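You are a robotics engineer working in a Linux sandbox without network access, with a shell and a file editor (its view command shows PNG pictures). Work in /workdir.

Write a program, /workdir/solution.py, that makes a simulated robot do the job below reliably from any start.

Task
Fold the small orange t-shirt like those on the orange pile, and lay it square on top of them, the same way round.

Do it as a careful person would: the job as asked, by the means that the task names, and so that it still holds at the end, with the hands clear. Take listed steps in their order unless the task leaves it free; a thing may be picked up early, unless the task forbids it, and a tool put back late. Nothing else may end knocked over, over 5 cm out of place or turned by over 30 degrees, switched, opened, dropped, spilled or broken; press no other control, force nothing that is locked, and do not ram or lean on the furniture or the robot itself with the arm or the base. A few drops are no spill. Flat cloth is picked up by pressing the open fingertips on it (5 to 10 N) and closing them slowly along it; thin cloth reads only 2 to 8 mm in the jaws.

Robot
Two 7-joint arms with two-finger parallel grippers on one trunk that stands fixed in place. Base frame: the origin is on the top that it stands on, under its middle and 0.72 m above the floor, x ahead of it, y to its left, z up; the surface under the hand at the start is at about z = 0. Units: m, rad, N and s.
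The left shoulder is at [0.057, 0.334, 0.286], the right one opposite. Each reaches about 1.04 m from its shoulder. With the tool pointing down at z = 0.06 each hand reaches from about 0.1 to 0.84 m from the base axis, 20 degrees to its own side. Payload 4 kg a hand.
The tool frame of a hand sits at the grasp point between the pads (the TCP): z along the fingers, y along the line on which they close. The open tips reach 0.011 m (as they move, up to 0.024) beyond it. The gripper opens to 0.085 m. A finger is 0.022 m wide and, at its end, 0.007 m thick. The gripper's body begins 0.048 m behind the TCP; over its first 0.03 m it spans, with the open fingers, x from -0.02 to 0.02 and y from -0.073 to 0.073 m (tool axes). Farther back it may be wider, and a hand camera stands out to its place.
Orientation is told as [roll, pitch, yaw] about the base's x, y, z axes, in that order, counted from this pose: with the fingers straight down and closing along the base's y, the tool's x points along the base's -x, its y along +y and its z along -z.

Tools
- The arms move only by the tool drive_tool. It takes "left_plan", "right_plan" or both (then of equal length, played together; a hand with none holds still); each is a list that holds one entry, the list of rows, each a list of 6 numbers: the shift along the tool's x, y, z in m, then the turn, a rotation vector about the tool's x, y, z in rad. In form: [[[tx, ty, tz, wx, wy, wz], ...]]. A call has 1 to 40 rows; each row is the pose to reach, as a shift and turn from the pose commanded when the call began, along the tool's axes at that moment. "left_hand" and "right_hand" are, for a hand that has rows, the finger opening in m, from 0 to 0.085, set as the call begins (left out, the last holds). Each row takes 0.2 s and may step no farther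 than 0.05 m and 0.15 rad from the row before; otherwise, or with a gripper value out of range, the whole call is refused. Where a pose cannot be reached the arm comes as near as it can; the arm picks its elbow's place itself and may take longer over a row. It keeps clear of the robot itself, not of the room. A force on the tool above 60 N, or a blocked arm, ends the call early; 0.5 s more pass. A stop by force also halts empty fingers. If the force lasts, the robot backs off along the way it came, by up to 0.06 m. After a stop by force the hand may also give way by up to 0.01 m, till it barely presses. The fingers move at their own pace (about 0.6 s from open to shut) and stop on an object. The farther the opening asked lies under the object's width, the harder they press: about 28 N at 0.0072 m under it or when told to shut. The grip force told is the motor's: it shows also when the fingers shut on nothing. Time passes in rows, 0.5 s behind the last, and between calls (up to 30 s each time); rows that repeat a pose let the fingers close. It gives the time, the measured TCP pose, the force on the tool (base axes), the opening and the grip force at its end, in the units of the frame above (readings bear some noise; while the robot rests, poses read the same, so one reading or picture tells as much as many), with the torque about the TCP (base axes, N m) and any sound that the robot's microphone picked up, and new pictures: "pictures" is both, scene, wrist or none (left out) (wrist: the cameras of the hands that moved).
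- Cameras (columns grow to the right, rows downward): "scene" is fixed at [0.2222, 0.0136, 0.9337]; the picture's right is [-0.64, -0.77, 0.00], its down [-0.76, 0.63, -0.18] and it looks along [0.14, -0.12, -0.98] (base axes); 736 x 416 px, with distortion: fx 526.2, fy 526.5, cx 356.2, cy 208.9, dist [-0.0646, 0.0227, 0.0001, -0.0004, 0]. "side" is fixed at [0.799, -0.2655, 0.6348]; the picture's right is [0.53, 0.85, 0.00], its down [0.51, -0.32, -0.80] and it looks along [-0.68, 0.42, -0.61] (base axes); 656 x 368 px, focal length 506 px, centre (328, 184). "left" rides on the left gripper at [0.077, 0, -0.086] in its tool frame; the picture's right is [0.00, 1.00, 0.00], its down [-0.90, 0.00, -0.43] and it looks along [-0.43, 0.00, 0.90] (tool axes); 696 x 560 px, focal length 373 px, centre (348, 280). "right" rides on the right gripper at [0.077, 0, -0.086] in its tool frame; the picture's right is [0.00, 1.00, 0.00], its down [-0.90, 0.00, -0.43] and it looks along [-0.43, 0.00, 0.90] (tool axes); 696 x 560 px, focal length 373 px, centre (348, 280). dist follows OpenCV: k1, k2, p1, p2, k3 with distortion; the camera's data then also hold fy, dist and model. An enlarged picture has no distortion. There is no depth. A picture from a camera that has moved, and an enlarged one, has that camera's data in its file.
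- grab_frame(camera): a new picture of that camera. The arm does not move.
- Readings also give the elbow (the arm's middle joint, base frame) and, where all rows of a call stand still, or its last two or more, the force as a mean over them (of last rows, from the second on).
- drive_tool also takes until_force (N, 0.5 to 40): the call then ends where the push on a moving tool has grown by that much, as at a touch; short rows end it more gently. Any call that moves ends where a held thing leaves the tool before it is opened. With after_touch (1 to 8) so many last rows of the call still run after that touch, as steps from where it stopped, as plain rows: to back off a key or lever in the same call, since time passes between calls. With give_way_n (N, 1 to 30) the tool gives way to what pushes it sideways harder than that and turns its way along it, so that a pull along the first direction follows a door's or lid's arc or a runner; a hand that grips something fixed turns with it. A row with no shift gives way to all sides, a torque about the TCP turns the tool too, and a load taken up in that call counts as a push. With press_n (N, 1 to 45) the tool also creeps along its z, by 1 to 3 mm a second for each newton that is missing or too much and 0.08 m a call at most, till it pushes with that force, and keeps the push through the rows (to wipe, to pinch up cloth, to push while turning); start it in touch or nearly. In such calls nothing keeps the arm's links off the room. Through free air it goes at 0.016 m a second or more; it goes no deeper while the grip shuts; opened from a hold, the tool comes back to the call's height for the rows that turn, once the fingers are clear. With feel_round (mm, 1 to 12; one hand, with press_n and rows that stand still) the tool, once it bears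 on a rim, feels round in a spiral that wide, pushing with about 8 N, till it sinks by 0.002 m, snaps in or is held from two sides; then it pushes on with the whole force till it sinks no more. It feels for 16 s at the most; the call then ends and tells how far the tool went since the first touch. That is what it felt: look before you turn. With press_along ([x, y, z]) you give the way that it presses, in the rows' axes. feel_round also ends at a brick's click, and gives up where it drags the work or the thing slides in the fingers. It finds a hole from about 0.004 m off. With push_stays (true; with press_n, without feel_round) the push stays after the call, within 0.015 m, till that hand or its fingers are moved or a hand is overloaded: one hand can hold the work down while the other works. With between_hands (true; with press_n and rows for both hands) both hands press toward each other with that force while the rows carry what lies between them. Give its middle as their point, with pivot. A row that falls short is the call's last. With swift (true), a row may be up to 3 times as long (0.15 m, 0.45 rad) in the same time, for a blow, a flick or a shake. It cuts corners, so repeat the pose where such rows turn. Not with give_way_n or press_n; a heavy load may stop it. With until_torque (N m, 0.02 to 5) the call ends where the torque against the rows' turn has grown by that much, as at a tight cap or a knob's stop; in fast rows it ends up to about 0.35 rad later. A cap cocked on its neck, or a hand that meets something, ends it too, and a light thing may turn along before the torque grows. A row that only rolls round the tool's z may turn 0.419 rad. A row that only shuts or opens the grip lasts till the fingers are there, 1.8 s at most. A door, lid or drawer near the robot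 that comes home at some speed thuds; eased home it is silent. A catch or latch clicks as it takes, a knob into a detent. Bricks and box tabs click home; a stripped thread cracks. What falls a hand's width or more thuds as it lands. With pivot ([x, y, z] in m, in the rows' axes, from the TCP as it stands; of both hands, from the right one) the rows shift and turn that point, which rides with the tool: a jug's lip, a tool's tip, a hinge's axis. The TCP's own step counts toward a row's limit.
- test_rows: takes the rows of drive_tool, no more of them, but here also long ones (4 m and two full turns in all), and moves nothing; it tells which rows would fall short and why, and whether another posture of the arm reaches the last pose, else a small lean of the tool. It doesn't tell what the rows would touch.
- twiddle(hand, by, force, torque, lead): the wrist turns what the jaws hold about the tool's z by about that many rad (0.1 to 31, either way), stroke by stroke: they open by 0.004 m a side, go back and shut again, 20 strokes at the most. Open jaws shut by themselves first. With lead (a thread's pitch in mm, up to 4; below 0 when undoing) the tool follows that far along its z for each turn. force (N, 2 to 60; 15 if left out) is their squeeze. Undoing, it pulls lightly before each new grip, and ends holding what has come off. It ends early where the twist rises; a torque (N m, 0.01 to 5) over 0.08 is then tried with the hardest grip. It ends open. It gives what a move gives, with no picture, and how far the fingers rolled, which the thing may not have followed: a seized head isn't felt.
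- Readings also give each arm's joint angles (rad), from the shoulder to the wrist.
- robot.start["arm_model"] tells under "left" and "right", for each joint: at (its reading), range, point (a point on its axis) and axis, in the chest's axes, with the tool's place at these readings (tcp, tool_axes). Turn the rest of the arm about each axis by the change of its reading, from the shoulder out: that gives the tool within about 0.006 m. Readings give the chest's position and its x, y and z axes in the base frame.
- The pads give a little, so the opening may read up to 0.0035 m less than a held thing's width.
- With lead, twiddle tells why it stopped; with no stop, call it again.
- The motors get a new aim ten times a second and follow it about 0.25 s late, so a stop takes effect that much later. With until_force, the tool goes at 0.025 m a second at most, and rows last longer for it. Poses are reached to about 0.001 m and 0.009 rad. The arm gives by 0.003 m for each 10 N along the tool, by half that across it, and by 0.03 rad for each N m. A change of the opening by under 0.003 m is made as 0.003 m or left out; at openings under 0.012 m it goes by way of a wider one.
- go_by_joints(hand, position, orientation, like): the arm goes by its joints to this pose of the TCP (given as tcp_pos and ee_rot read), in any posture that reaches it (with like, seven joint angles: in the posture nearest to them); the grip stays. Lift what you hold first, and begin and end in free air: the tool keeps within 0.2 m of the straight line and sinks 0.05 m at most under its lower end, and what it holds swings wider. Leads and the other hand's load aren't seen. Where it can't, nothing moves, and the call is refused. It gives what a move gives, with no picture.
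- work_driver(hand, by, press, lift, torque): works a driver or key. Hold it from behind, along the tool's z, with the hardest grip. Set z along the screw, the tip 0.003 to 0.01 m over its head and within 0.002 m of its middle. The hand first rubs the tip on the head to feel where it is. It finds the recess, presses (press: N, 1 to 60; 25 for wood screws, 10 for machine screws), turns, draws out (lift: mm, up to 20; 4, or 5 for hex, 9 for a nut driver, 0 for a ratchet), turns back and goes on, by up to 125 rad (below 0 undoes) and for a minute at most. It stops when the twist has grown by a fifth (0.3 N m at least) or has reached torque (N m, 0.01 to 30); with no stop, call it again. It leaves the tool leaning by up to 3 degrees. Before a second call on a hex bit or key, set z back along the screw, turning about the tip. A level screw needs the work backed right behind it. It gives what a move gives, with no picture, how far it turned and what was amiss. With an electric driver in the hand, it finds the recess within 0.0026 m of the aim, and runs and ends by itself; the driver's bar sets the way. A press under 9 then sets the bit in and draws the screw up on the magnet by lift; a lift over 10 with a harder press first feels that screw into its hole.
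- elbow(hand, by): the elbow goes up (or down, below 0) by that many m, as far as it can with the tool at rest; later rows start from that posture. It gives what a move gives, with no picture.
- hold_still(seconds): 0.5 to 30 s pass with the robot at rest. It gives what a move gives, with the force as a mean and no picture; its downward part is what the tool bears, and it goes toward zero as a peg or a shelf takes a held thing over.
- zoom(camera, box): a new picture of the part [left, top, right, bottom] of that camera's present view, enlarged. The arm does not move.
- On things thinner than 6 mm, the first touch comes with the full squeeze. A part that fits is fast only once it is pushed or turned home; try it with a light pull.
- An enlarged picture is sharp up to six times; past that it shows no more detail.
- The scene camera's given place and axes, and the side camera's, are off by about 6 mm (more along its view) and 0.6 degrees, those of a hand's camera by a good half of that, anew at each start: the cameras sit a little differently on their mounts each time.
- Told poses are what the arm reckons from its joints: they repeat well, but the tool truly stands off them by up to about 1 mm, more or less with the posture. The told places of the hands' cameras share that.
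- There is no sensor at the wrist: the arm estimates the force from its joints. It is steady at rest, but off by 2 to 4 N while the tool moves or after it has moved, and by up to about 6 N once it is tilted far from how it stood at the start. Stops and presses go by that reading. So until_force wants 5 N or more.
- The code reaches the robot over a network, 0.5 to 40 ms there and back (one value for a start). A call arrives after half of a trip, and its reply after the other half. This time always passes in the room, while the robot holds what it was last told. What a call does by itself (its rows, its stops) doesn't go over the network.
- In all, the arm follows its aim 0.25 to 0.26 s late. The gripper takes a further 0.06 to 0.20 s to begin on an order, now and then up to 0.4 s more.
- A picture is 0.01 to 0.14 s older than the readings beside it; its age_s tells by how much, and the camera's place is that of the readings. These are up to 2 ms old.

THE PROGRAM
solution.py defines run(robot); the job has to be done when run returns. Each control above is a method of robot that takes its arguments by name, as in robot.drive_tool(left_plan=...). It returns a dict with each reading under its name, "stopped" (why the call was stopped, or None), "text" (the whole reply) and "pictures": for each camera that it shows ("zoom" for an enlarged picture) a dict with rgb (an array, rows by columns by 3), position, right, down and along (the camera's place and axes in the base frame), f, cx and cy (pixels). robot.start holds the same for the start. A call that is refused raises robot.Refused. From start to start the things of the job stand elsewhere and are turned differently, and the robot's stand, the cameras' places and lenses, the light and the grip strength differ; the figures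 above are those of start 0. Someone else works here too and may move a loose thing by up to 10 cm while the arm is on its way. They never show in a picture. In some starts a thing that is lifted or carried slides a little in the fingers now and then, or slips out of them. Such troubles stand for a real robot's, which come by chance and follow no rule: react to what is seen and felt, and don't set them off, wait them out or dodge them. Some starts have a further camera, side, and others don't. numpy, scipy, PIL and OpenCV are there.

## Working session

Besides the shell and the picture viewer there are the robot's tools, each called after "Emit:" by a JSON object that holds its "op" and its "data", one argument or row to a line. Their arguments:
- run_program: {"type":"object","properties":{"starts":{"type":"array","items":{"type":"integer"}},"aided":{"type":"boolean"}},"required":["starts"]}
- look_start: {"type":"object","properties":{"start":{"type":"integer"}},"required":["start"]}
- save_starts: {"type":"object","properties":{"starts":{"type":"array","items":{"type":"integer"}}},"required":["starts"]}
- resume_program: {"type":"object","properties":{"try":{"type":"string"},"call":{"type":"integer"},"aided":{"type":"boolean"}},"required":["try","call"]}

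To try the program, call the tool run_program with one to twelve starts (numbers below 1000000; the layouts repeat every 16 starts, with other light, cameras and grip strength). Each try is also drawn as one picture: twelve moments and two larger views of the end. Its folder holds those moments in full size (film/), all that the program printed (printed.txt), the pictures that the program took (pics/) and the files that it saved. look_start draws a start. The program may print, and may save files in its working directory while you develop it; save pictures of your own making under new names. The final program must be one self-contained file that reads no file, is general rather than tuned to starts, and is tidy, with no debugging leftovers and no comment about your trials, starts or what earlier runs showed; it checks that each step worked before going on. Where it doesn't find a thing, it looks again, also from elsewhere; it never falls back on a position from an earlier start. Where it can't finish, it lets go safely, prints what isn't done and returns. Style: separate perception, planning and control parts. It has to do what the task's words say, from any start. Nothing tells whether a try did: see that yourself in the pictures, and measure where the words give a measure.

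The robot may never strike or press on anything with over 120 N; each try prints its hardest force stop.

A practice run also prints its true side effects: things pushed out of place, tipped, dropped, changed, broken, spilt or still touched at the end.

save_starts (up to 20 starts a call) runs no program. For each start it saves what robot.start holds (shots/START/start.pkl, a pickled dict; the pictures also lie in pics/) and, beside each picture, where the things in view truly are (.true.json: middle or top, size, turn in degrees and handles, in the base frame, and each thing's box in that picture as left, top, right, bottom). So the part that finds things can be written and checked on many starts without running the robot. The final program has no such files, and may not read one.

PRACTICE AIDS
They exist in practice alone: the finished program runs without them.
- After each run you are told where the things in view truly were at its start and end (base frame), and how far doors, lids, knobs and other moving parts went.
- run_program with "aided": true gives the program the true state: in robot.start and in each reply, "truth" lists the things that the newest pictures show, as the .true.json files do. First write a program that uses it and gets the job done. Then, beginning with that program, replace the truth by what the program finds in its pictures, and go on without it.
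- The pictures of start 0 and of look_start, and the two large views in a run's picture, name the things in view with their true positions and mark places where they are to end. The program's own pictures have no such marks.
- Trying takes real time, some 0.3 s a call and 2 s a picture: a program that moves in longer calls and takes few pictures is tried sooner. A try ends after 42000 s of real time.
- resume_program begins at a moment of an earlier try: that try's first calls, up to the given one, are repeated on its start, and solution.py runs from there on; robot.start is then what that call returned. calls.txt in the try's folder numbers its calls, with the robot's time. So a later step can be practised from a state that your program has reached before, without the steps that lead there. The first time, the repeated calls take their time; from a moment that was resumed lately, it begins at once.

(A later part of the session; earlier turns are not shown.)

View /workdir/m_side.png

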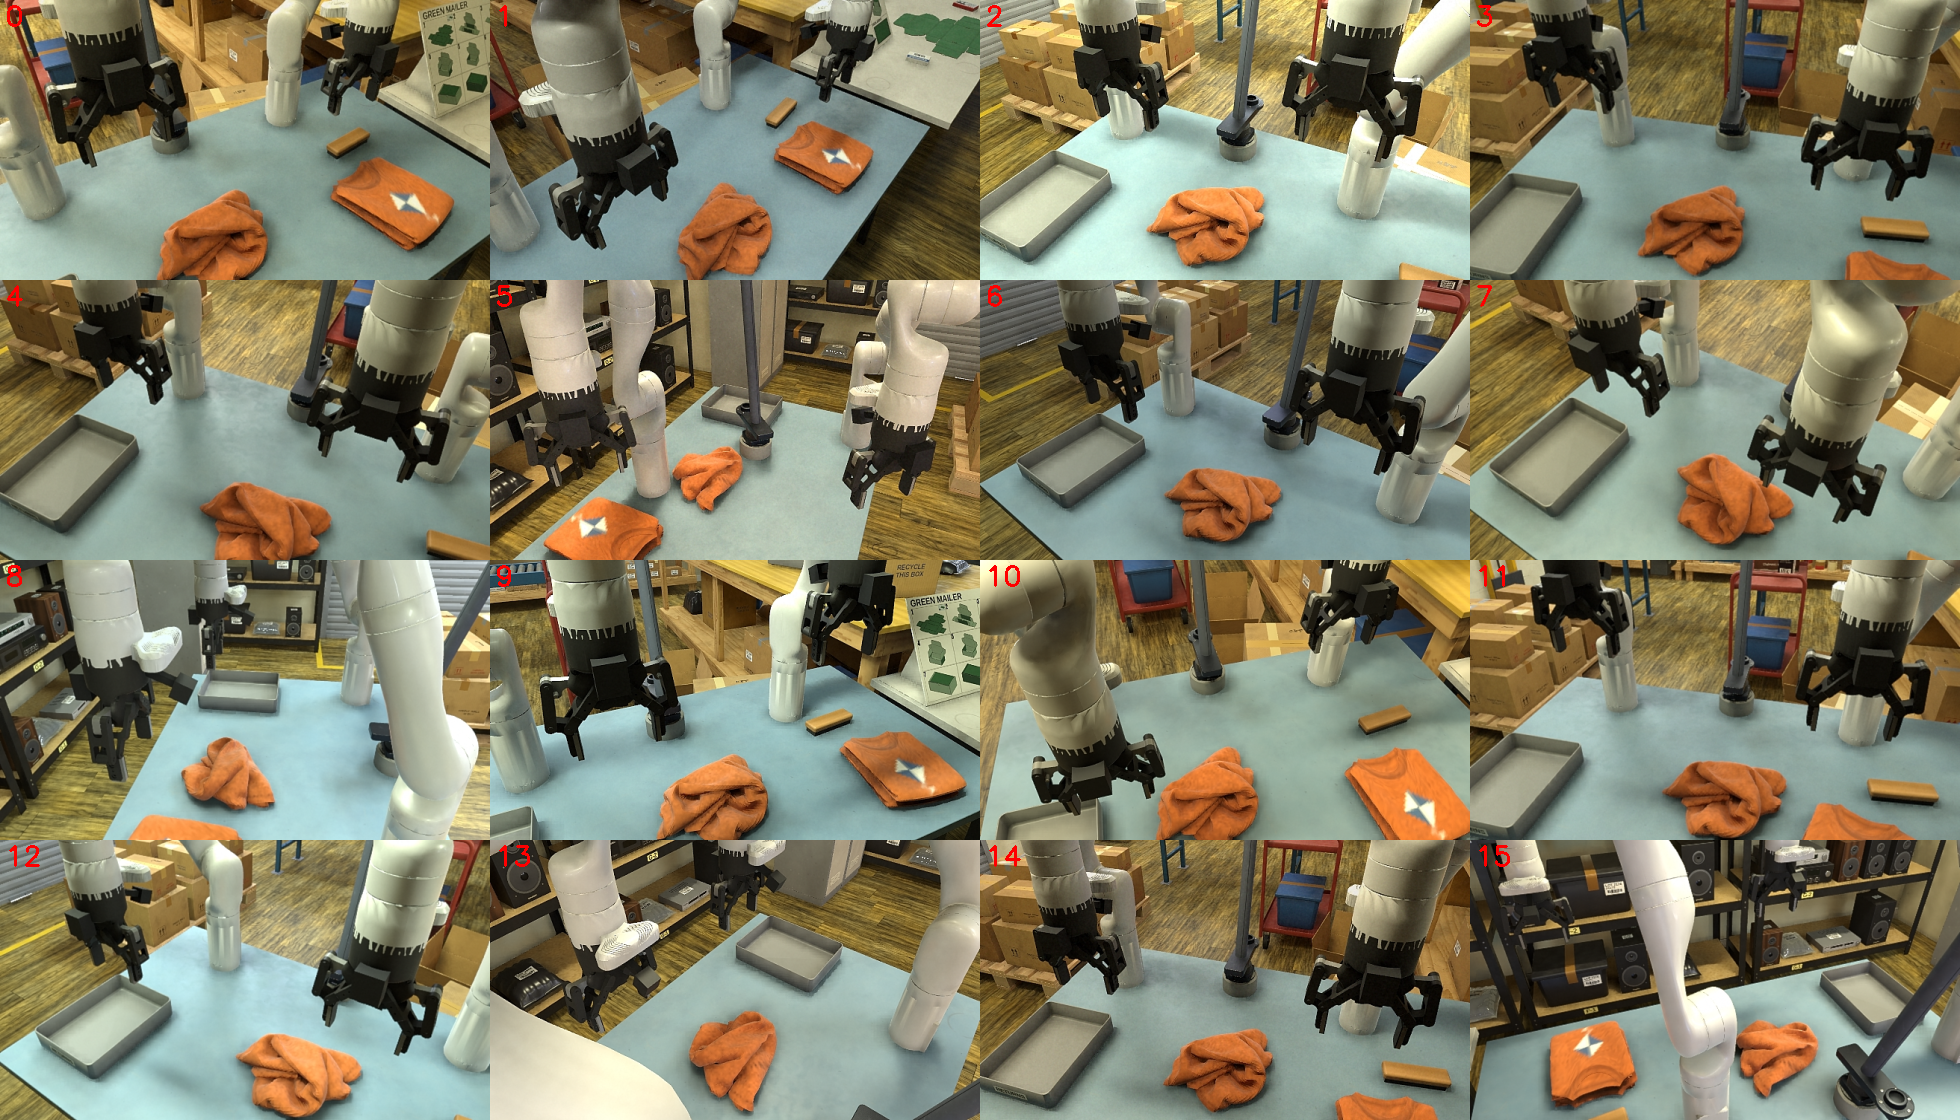

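View /workdir/m_right.png

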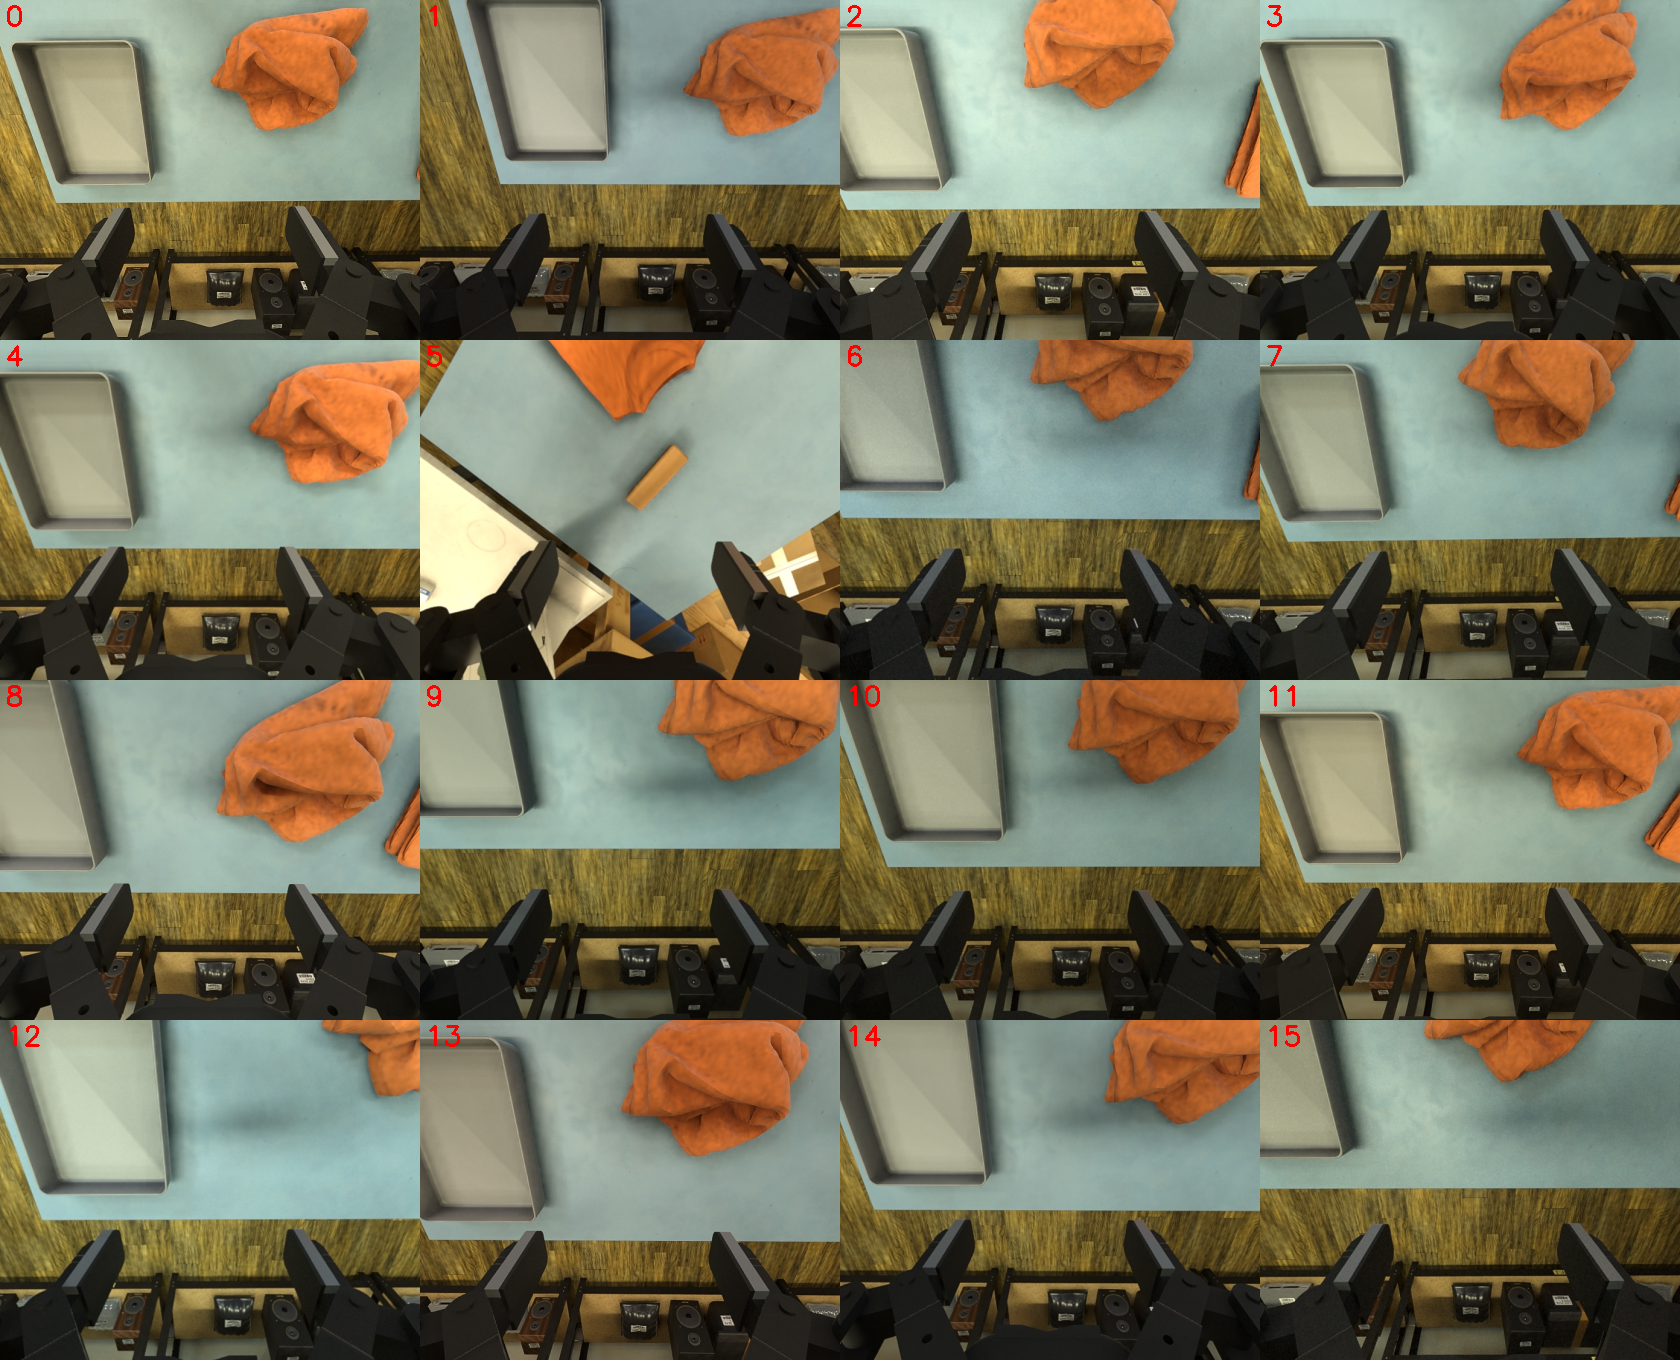

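Emit:
{"op": "save_starts", "data": {
  "starts": [16,17,21,31,37,47,53,1000,1005,20015,777777,123461]
}}

```text
shots/16: start.pkl, pics/000_scene.true.json, pics/000_right.true.json, pics/000_left.true.json, pics/000_side.true.json
shots/17: start.pkl, pics/000_scene.true.json, pics/000_right.true.json, pics/000_left.true.json, pics/000_side.true.json
shots/21: start.pkl, pics/000_scene.true.json, pics/000_right.true.json, pics/000_left.true.json, pics/000_side.true.json
shots/31: start.pkl, pics/000_scene.true.json, pics/000_right.true.json, pics/000_left.true.json, pics/000_side.true.json
shots/37: start.pkl, pics/000_scene.true.json, pics/000_right.true.json, pics/000_left.true.json, pics/000_side.true.json
shots/47: start.pkl, pics/000_scene.true.json, pics/000_right.true.json, pics/000_left.true.json, pics/000_side.true.json
shots/53: start.pkl, pics/000_scene.true.json, pics/000_right.true.json, pics/000_left.true.json, pics/000_side.true.json
shots/1000: start.pkl, pics/000_scene.true.json, pics/000_right.true.json, pics/000_left.true.json, pics/000_side.true.json
shots/1005: start.pkl, pics/000_scene.true.json, pics/000_right.true.json, pics/000_left.true.json, pics/000_side.true.json
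shots/20015: start.pkl, pics/000_scene.true.json, pics/000_right.true.json, pics/000_left.true.json, pics/000_side.true.json
shots/777777: start.pkl, pics/000_scene.true.json, pics/000_right.true.json, pics/000_left.true.json, pics/000_side.true.json
shots/123461: start.pkl, pics/000_scene.true.json, pics/000_right.true.json, pics/000_left.true.json, pics/000_side.true.json
```

Emit:
{"op": "look_start", "data": {
  "start": 5
}}

```text
time_s: 0.0
left_tcp_pos: [0.5437, -0.011, 0.2856]
left_ee_rot: [0.0, 0.0, 0.0]
left_wrist_force: [0.0, 0.0, 0.0]
left_wrist_torque: [0.0, 0.0, 0.0]
left_width: 0.0853
left_gripper_force: 0.0
left_joint angles: [0.48, 0.745, -0.335, 0.864, 0.225, 1.56, 2.409]
left_elbow: [0.3141, 0.2039, 0.597]
right_tcp_pos: [0.3936, -0.4447, 0.3377]
right_ee_rot: [0.0, -0.002, 0.0]
right_wrist_force: [0.0, 0.0, 0.0]
right_wrist_torque: [0.0, 0.0, 0.0]
right_width: 0.0853
right_gripper_force: 0.0
right_joint angles: [0.571, 0.136, 1.049, 1.676, -0.122, 1.396, -2.644]
right_elbow: [0.1179, -0.3031, 0.702]
chest position: [0.0, 0.0, 0.2858]
chest axes: [[1.0, 0.0, 0.0], [0.0, 1.0, 0.0], [0.0, 0.0, 1.0]]
pictures: runs/003_start5/pics/000_scene.png, runs/003_start5/pics/000_right.png, runs/003_start5/pics/000_left.png, runs/003_start5/pics/000_side.png
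```

View /workdir/runs/003_start5/pics/000_scene.png

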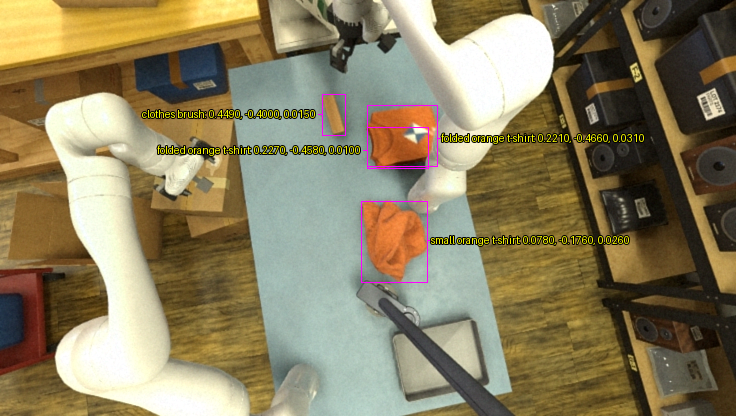

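```bash
cd /workdir; python3 - <<'E'
import pickle, json, numpy as np
for s in [16, 17, 21, 31, 37, 47, 53, 1000, 1005, 20015, 777777, 123461]:
    d=pickle.load(open(f'shots/{s}/start.pkl','rb'))
    T={}
    for c in d['pictures']:
        for t in json.load(open(f'shots/{s}/pics/000_{c}.true.json'))['things']:
            t.pop('box',None)
            T[(t['name'],tuple(t['centre']))]=t
    print('==',s,s%16,'L',d['left_tcp_pos'],'R',d['right_tcp_pos'],'scene',d['pictures']['scene']['position'],d['pictures']['scene']['f'],d['pictures']['scene']['rgb'].shape, d['pictures']['left']['f'])
    print('    ',[(t['name'][:6],t['centre'][:2],t.get('yaw')) for t in T.values()])
E
```

```text
== 16 0 L [0.4401, 0.1329, 0.3421] R [0.5089, -0.2698, 0.2557] scene [ 0.1962 -0.1734  0.9078] 538.3 (416, 736, 3) 372.9
     [('small ', [0.353, -0.044], None), ('grey r', [0.435, -0.4], 90.0), ('folded', [0.465, 0.335], 102.0), ('folded', [0.454, 0.323], 99.0)]
== 17 1 L [0.4324, 0.1569, 0.3589] R [0.4139, -0.1992, 0.341] scene [ 0.0278 -0.1205  0.874 ] 538.3 (416, 736, 3) 372.9
     [('small ', [0.411, -0.029], None), ('folded', [0.457, 0.317], 91.0), ('folded', [0.447, 0.313], 88.0), ('grey r', [0.435, -0.4], 90.0)]
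== 21 5 L [0.5354, -0.0916, 0.2557] R [0.4208, -0.4645, 0.2912] scene [ 0.1304 -0.0466  0.9988] 330.1 (416, 736, 3) 372.9
     [('small ', [0.078, -0.176], None), ('clothe', [0.449, -0.4], -39.0), ('folded', [0.221, -0.466], -47.0), ('folded', [0.227, -0.458], -50.0)]
== 31 15 L [0.4334, 0.4528, 0.3373] R [0.3753, 0.0239, 0.342] scene [0.1623 0.0724 0.9569] 394.7 (416, 736, 3) 372.9
     [('small ', [0.189, 0.106], None), ('folded', [0.304, 0.544], 92.0), ('folded', [0.294, 0.539], 89.0), ('grey r', [0.285, -0.25], 90.0)]
== 37 5 L [0.4598, -0.0112, 0.3646] R [0.4577, -0.5185, 0.2862] scene [ 0.2387 -0.1958  1.0465] 538.3 (416, 736, 3) 372.9
     [('small ', [0.078, -0.176], None), ('clothe', [0.449, -0.4], -39.0), ('folded', [0.221, -0.466], -47.0), ('folded', [0.227, -0.458], -50.0)]
== 47 15 L [0.4268, 0.4597, 0.3578] R [0.3742, 0.0374, 0.3227] scene [-0.0882  0.345   1.2871] 538.3 (416, 736, 3) 372.9
     [('small ', [0.189, 0.106], None), ('folded', [0.304, 0.544], 92.0), ('folded', [0.294, 0.539], 89.0), ('grey r', [0.285, -0.25], 90.0)]
== 53 5 L [0.458, -0.0326, 0.3651] R [0.3873, -0.5962, 0.3262] scene [ 0.1592 -0.3008  1.0743] 538.3 (416, 736, 3) 372.9
     [('small ', [0.078, -0.176], None), ('folded', [0.221, -0.466], -47.0), ('clothe', [0.449, -0.4], -39.0), ('folded', [0.227, -0.458], -50.0)]
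== 1000 8 L [0.4613, 0.2875, 0.2631] R [0.448, -0.1015, 0.2646] scene [0.0387 0.0848 0.8551] 538.3 (416, 736, 3) 372.9
     [('small ', [0.41, 0.103], None), ('folded', [0.459, 0.359], 82.0), ('folded', [0.449, 0.363], 80.0), ('grey r', [0.435, -0.3], 90.0), ('clothe', [0.265, 0.5], 96.0)]
== 1005 13 L [0.4227, 0.1813, 0.2802] R [0.4843, -0.2471, 0.2714] scene [ 0.1348 -0.0993  0.9072] 538.3 (416, 736, 3) 372.9
     [('small ', [0.347, -0.033], None), ('grey r', [0.435, -0.4], 90.0), ('folded', [0.47, 0.376], 84.0), ('folded', [0.46, 0.379], 81.0), ('clothe', [0.265, 0.4], 96.0)]
== 20015 15 L [0.5099, 0.5725, 0.267] R [0.3692, 0.0715, 0.3647] scene [0.0063 0.4573 0.98  ] 538.3 (416, 736, 3) 372.9
     [('small ', [0.189, 0.106], None), ('folded', [0.304, 0.544], 92.0), ('folded', [0.294, 0.539], 89.0)]
== 777777 1 L [0.4195, 0.1885, 0.304] R [0.4902, -0.2343, 0.3012] scene [-0.0947  0.1258  1.2007] 538.3 (416, 736, 3) 372.9
     [('small ', [0.411, -0.03], None), ('folded', [0.457, 0.317], 91.0), ('folded', [0.447, 0.313], 88.0), ('grey r', [0.435, -0.4], 90.0), ('clothe', [0.265, 0.4], 96.0)]
== 123461 5 L [0.5433, -0.0163, 0.295] R [0.4235, -0.5462, 0.317] scene [ 0.2001 -0.3334  1.0539] 538.3 (416, 736, 3) 372.9
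     [('small ', [0.078, -0.176], None), ('clothe', [0.449, -0.4], -39.0), ('folded', [0.221, -0.466], -47.0), ('folded', [0.227, -0.458], -50.0)]
```

```bash
mkdir -p /workdir/dev; cd /workdir; cat > dev/lib0.py <<'E'
import time
import numpy as np, cv2
from scipy.spatial.transform import Rotation as Rot
R0 = np.diag([-1.0, 1.0, -1.0])
def ori(yaw=0., pitch=0., roll=0.):
    return Rot.from_euler('xyz', [roll, pitch, yaw]).as_matrix() @ R0
class Bot:
    def __init__(s, robot):
        s.r = robot; s.last = robot.start; s.t0=time.time()
    def pose(s, h):
        return np.array(s.last[h+'_tcp_pos']), Rot.from_euler('xyz', s.last[h+'_ee_rot']).as_matrix() @ R0
    def note(s, tag=''):
        l=s.last
        print(f"[{time.time()-s.t0:6.1f} sim {l['time_s']:6.1f}] {tag} stop={l['stopped']}", *[f"| {h[0]} {l[h+'_tcp_pos']} F{l[h+'_wrist_force']} w{l[h+'_width']}" for h in('left','right')], flush=True)
        for t in l.get('truth',[]) or []:
            if 'small' in t['name']: print('      ',{k:v for k,v in t.items() if k not in('name','box')})
    def rows(s, h, poses):
        p0,Ra = s.pose(h)
        return [list(map(float,np.r_[Ra.T@(p-p0), Rot.from_matrix(Ra.T@R).as_rotvec()])) for p,R in poses]
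    def path(s, paths, grips={}, tag='', **kw):
        n=len(next(iter(paths.values())))
        for i in range(0,n,40):
            a={}
            for h,ps in paths.items():
                a[h+'_plan']=[s.rows(h,ps[i:i+40])]
                if h in grips and i==0: a[h+'_hand']=grips[h]
            k=dict(kw)
            if i+40<n: k.pop('pictures',None)
            s.last=s.r.drive_tool(**a,**k); s.note(tag)
            if s.last['stopped']: break
        return s.last
    def move(s, goals, step=0.04, turn=0.13, grips={}, hold=0, **kw):
        n=1; G={}
        for h,(p,R) in goals.items():
            p0,Ra=s.pose(h); p=p0 if p is None else np.array(p,float); R=Ra if R is None else R
            w=Rot.from_matrix(Ra.T@R).as_rotvec(); G[h]=(p0,Ra,p,w)
            n=max(n,int(np.ceil(np.linalg.norm(p-p0)/step)),int(np.ceil(np.linalg.norm(w)/turn)))
        ts=list(np.arange(1,n+1)/n)+[1.]*hold
        return s.path({h:[(p0+(p-p0)*t, Ra@Rot.from_rotvec(w*t).as_matrix()) for t in ts] for h,(p0,Ra,p,w) in G.items()},grips,**kw)
    def grab(s,cam):
        r=s.r.grab_frame(camera=cam); s.last={**s.last,**r}; s.note('grab '+cam); return r['pictures'][cam]
E
cat > dev/e1.py <<'E'
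def run(robot):
    b=Bot(robot)
    T=[t for t in robot.start['truth'] if 'small' in t['name']][0]
    print(robot.start['truth'])
    b.move({'left':([0.47,0.33,0.16],ori(0)),'right':([0.36,-0.04,0.2],ori(0))},pictures='wrist')
    b.move({'left':([0.45,0.33,0.13],ori(0,0.43)),'right':([0.3,-0.04,0.2],ori(0,0.43))},pictures='wrist')
    b.move({'left':([0.45,0.33,0.3],ori(0)),'right':([0.4,-0.3,0.3],ori(0))})
    c=np.array(T['own_corners'][3]); m=np.array(T['centre'])
    d=(m-c)[:2]; d/=np.linalg.norm(d)
    g=np.array([0.275,0.045]); 
    print(g)
    b.move({'left':([g[0],g[1],0.1],ori(0))},grips={'left':0.05},pictures='wrist')
    b.move({'left':([g[0],g[1],0.04],ori(0))})
    b.move({'left':([g[0],g[1],0.0],ori(0))},step=0.005,until_force=6,pictures='wrist')
    b.move({'left':(None,None)},hold=7,grips={'left':0.0},press_n=7,pictures='wrist')
    print(b.last['text'])
    b.move({'left':([g[0]+0.03,g[1],0.25],ori(0))},pictures='both')
    b.move({'left':([0.35,0.05,0.6],ori(0)),'right':([0.35,-0.35,0.3],ori(0,0,0.8))},pictures='both')
    b.grab('side')
    b.last=robot.hold_still(seconds=2); b.note()
    b.grab('side')
E
cat dev/lib0.py dev/e1.py > solution.py
```

```text
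(no output)
```

Emit:
{"op": "run_program", "data": {
  "starts": [0],
  "aided": true
}}

```text
start 0: the program ran to its end; ended at 28 s after 12 calls; force stops 0; side effects: kite tee is still touched; picture: runs/004_start0/film.png
truly, at the start (base frame, m): small orange t-shirt middle [0.353, -0.044, 0.026], its own corners (two of the hem, then the upper outer ends) [[0.336, -0.036, 0.001], [0.363, -0.097, 0.001], [0.38, -0.135, 0.005], [0.297, 0.038, 0.001]], the middle of its top edge [0.338, -0.158, 0.001], 24% lying open; folded orange t-shirt middle [0.465, 0.335, 0.031], turned 102.0 degrees; folded orange t-shirt middle [0.454, 0.323, 0.01], turned 99.0 degrees; clothes brush middle [0.265, 0.4, 0.015], turned 96.0 degrees; grey returns basket middle [0.435, -0.4, 0.025], turned 90.0 degrees
truly, at the end (base frame, m): small orange t-shirt middle [0.361, 0.044, 0.284], its own corners (two of the hem, then the upper outer ends) [[0.44, 0.067, 0.243], [0.351, 0.012, 0.075], [0.338, 0.035, 0.068], [0.363, 0.052, 0.496]], the middle of its top edge [0.315, 0.062, 0.282], 12% lying open; grey returns basket middle [0.435, -0.4, 0.025], turned 90.0 degrees
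w a turn about the tool's z of: [2.094, -6.283]
chest position: [-0.0, 0.0, 0.2857]
chest axes: [[1.0, 0.0, 0.0001], [0.0, 1.0, 0.0], [-0.0001, 0.0, 1.0]]
[ 371.4 sim   21.5]  stop=None | l [0.3065, 0.0461, 0.2466] F[1.9, -0.9, -1.0] w0.0065 | r [0.4006, -0.2989, 0.3001] F[-0.9, 1.0, 0.9] w0.0853
       {'centre': [0.349, -0.006, 0.073], 'corners': [[0.457, -0.062, 0.004], [0.443, 0.049, 0.037], [0.289, 0.042, 0.178], [0.284, -0.091, 0.002]], 'top_z': 0.249, 'own_corners': [[0.326, 0.003, 0.002], [0.352, -0.064, 0.001], [0.364, -0.103, 0.008], [0.329, 0.049, 0.219]], 'lies_open': 0.18, 'neck': [0.289, -0.04, 0.025]}
[ 456.8 sim   25.7]  stop=None | l [0.3404, 0.0487, 0.5233] F[0.3, -2.5, -2.3] w0.0061 | r [0.3548, -0.3443, 0.3001] F[-1.0, 0.4, 1.0] w0.0853
       {'centre': [0.362, 0.046, 0.284], 'corners': [[0.433, 0.11, 0.166], [0.351, 0.12, 0.122], [0.293, -0.006, 0.191], [0.377, -0.036, 0.161]], 'top_z': 0.526, 'own_corners': [[0.442, 0.066, 0.243], [0.352, 0.015, 0.075], [0.34, 0.039, 0.069], [0.363, 0.052, 0.496]], 'lies_open': 0.12, 'neck': [0.315, 0.064, 0.282]}
[ 458.9 sim   25.7] grab side stop=None | l [0.3404, 0.0487, 0.5233] F[0.3, -2.5, -2.3] w0.0061 | r [0.3548, -0.3443, 0.3001] F[-1.0, 0.4, 1.0] w0.0853
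       {'centre': [0.361, 0.045, 0.284], 'corners': [[0.432, 0.109, 0.165], [0.35, 0.119, 0.121], [0.293, -0.007, 0.191], [0.378, -0.037, 0.161]], 'top_z': 0.526, 'own_corners': [[0.441, 0.067, 0.243], [0.351, 0.014, 0.075], [0.339, 0.038, 0.069], [0.363, 0.052, 0.496]], 'lies_open': 0.12, 'neck': [0.315, 0.063, 0.282]}
[ 507.2 sim   28.3]  stop=None | l [0.3406, 0.0487, 0.5231] F[0.4, -2.5, -2.3] w0.0061 | r [0.3549, -0.3442, 0.3001] F[-1.0, 0.2, 1.0] w0.0853
       {'centre': [0.361, 0.044, 0.284], 'corners': [[0.431, 0.108, 0.165], [0.349, 0.117, 0.121], [0.293, -0.009, 0.191], [0.378, -0.038, 0.161]], 'top_z': 0.526, 'own_corners': [[0.44, 0.067, 0.243], [0.351, 0.012, 0.075], [0.338, 0.035, 0.068], [0.363, 0.052, 0.496]], 'lies_open': 0.12, 'neck': [0.315, 0.062, 0.282]}
[ 508.7 sim   28.3] grab side stop=None | l [0.3406, 0.0487, 0.5231] F[0.4, -2.5, -2.3] w0.0061 | r [0.3549, -0.3442, 0.3001] F[-1.0, 0.2, 1.0] w0.0853
       {'centre': [0.361, 0.044, 0.284], 'corners': [[0.431, 0.108, 0.165], [0.349, 0.117, 0.121], [0.293, -0.009, 0.191], [0.378, -0.038, 0.161]], 'top_z': 0.526, 'own_corners': [[0.44, 0.067, 0.243], [0.351, 0.012, 0.075], [0.338, 0.035, 0.068], [0.363, 0.052, 0.496]], 'lies_open': 0.12, 'neck': [0.315, 0.062, 0.282]}
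```

```bash
cd /workdir; ls runs/004_start0 runs/004_start0/*/; cut -c1-260 runs/004_start0/printed.txt | grep -v "^   " | head -50; cat runs/004_start0/calls.txt | cut -c1-200
```

```text
runs/004_start0:
calls.txt
film
film.png
pics
printed.txt
solution.py

runs/004_start0/film/:
00_0s.png
01_8s.png
02_8s.png
03_13s.png
04_13s.png
05_20s.png
06_20s.png
07_22s.png
08_22s.png
09_26s.png
10_26s.png
11_28s.png

runs/004_start0/pics/:
000_left.json
000_left.png
000_right.json
000_right.png
000_scene.json
000_scene.png
000_side.json
000_side.png
001_left.json
001_left.png
001_right.json
001_right.png
002_left.json
002_left.png
002_right.json
002_right.png
005_left.json
005_left.png
007_left.json
007_left.png
009_left.json
009_left.png
011_left.json
011_left.png
011_scene.json
011_scene.png
012_left.json
012_left.png
012_right.json
012_right.png
012_scene.json
012_scene.png
013_side.json
013_side.png
015_side.json
015_side.png
[{'name': 'small orange t-shirt', 'centre': [0.353, -0.044, 0.026], 'corners': [[0.459, -0.094, 0.005], [0.425, 0.026, 0.031], [0.266, 0.059, 0.007], [0.305, -0.148, 0.008]], 'top_z': 0.073, 'own_corners': [[0.336, -0.036, 0.001], [0.363, -0.097, 0.001], [0.38
[  11.3 sim    2.5]  stop=None | l [0.4705, 0.3295, 0.1605] F[0.6, -2.8, 1.7] w0.0853 | r [0.3603, -0.0406, 0.2004] F[-1.1, 0.6, 0.0] w0.0853
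[  21.1 sim    4.7]  stop=None | l [0.449, 0.3305, 0.1301] F[0.9, -1.7, -0.3] w0.0853 | r [0.2991, -0.0397, 0.1993] F[0.5, -0.8, 0.4] w0.0853
[  30.9 sim    7.6]  stop=None | l [0.4503, 0.3293, 0.2996] F[-0.9, -0.9, -0.4] w0.0853 | r [0.4004, -0.2989, 0.3001] F[-0.7, 1.2, 0.6] w0.0853
[0.275 0.045]
[  40.0 sim   10.2]  stop=None | l [0.2743, 0.0462, 0.0981] F[1.5, 0.1, -1.9] w0.0503 | r [0.4005, -0.299, 0.3001] F[-1.0, 1.0, 0.9] w0.0853
[  58.2 sim   11.3]  stop=None | l [0.2751, 0.0454, 0.0399] F[-0.4, -2.4, 0.6] w0.0503 | r [0.4005, -0.299, 0.3002] F[-1.1, 1.2, 0.7] w0.0853
[ 110.9 sim   12.8]  stop=stopped in row 5 (left hand): the force on the tool changed by as much as was asked; the commanded pose now lies on the row's line, as far along as the tool got | l [0.275, 0.045, 0.0239] F[1.3, -1.5, 2.6] w0.0503 | r [0.4005, -0.299,
[ 323.0 sim   19.8]  stop=None | l [0.2758, 0.0432, 0.0272] F[0.0, -1.7, 7.2] w0.0068 | r [0.4005, -0.299, 0.3002] F[-1.0, 0.9, 0.7] w0.0853
time_s: 19.8
left_tcp_pos: [0.2758, 0.0432, 0.0272]
left_ee_rot: [-0.007, -0.007, -0.005]
left_wrist_force: [0.0, -1.7, 7.2]
left_mean force: [-0.07, -1.68, 7.21]
left_wrist_torque: [0.17, -0.08, 0.09]
left_width: 0.0068
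left_gripper_force: 8.0
left_joint angles: [0.445, 0.745, -0.682, 2.14, 0.922, 0.571, 1.332]
left_elbow: [0.3181, 0.2151, 0.5983]
right_tcp_pos: [0.4005, -0.299, 0.3002]
right_ee_rot: [0.0, -0.005, 0.004]
right_wrist_force: [-1.0, 0.9, 0.7]
right_mean force: [-0.89, 1.0, 0.82]
right_wrist_torque: [-0.24, -0.03, -0.01]
right_width: 0.0853
right_gripper_force: 0.1
right_joint angles: [-0.88, 0.267, -1.201, 1.754, 0.262, 1.292, 2.763]
right_elbow: [0.1199, -0.4169, 0.6931]
left joints allow a turn about the tool's z of: [2.094, -6.283]
chest position: [-0.0, 0.0, 0.2857]
chest axes: [[1.0, 0.0, 0.0001], [0.0, 1.0, 0.0], [-0.0001, 0.0, 1.0]]
[ 371.4 sim   21.5]  stop=None | l [0.3065, 0.0461, 0.2466] F[1.9, -0.9, -1.0] w0.0065 | r [0.4006, -0.2989, 0.3001] F[-0.9, 1.0, 0.9] w0.0853
[ 456.8 sim   25.7]  stop=None | l [0.3404, 0.0487, 0.5233] F[0.3, -2.5, -2.3] w0.0061 | r [0.3548, -0.3443, 0.3001] F[-1.0, 0.4, 1.0] w0.0853
[ 458.9 sim   25.7] grab side stop=None | l [0.3404, 0.0487, 0.5233] F[0.3, -2.5, -2.3] w0.0061 | r [0.3548, -0.3443, 0.3001] F[-1.0, 0.4, 1.0] w0.0853
[ 507.2 sim   28.3]  stop=None | l [0.3406, 0.0487, 0.5231] F[0.4, -2.5, -2.3] w0.0061 | r [0.3549, -0.3442, 0.3001] F[-1.0, 0.2, 1.0] w0.0853
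[ 508.7 sim   28.3] grab side stop=None | l [0.3406, 0.0487, 0.5231] F[0.4, -2.5, -2.3] w0.0061 | r [0.3549, -0.3442, 0.3001] F[-1.0, 0.2, 1.0] w0.0853
1 2.5 s drive_tool
2 4.7 s drive_tool
3 7.6 s drive_tool
4 10.2 s drive_tool
5 11.3 s drive_tool
6 12.8 s drive_tool
7 19.8 s drive_tool
8 21.5 s drive_tool
9 25.7 s drive_tool
10 25.8 s grab_frame
11 28.3 s hold_still
12 28.3 s grab_frame
```

View /workdir/runs/004_start0/film.png

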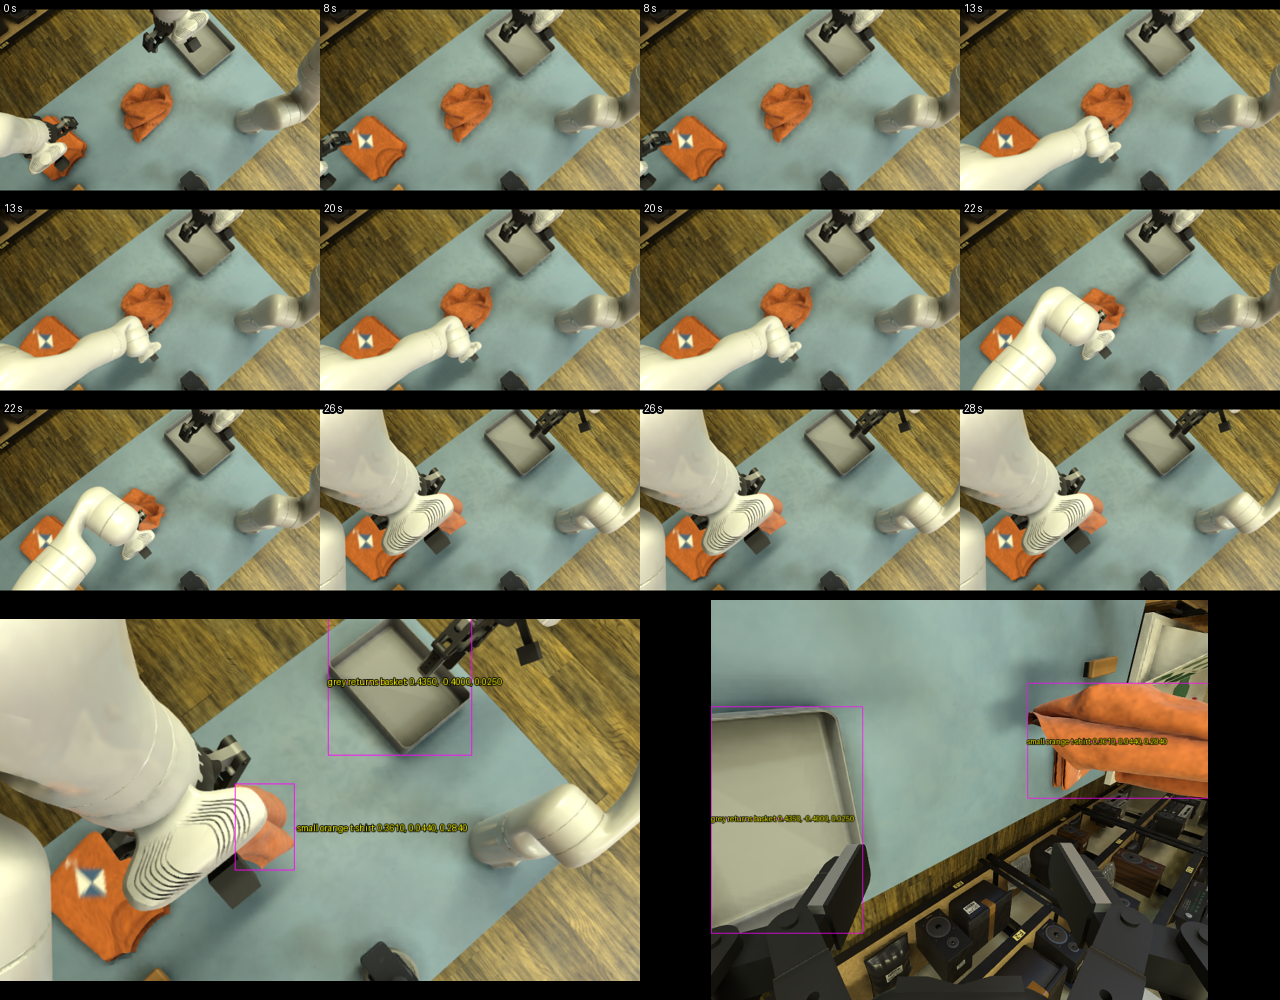

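```bash
cd /workdir; cat > dev/mont.py <<'E'
import sys, cv2, numpy as np, os
# usage: mont.py out cols width files...
out, cols, W = sys.argv[1], int(sys.argv[2]), int(sys.argv[3])
ims=[]
for f in sys.argv[4:]:
    im=cv2.imread(f)
    if im is None: print('missing',f); continue
    im=cv2.resize(im,(W,int(im.shape[0]*W/im.shape[1])),interpolation=cv2.INTER_AREA)
    t=os.path.basename(f).rsplit('.',1)[0]
    cv2.putText(im,t,(4,16),0,0.5,(0,0,0),3); cv2.putText(im,t,(4,16),0,0.5,(255,255,255),1)
    ims.append(im)
rows=[]
for i in range(0,len(ims),cols):
    r=ims[i:i+cols]; H=max(x.shape[0] for x in r)
    c=np.zeros((H,W*cols,3),np.uint8)
    for j,x in enumerate(r): c[:x.shape[0],j*W:(j+1)*W]=x
    rows.append(c)
cv2.imwrite(out,np.vstack(rows))
E
P=runs/004_start0/pics; python3 dev/mont.py m.png 3 620 $P/001_left.png $P/002_left.png $P/002_right.png $P/005_left.png $P/009_left.png $P/012_left.png $P/015_side.png
```

```text
(no output)
```

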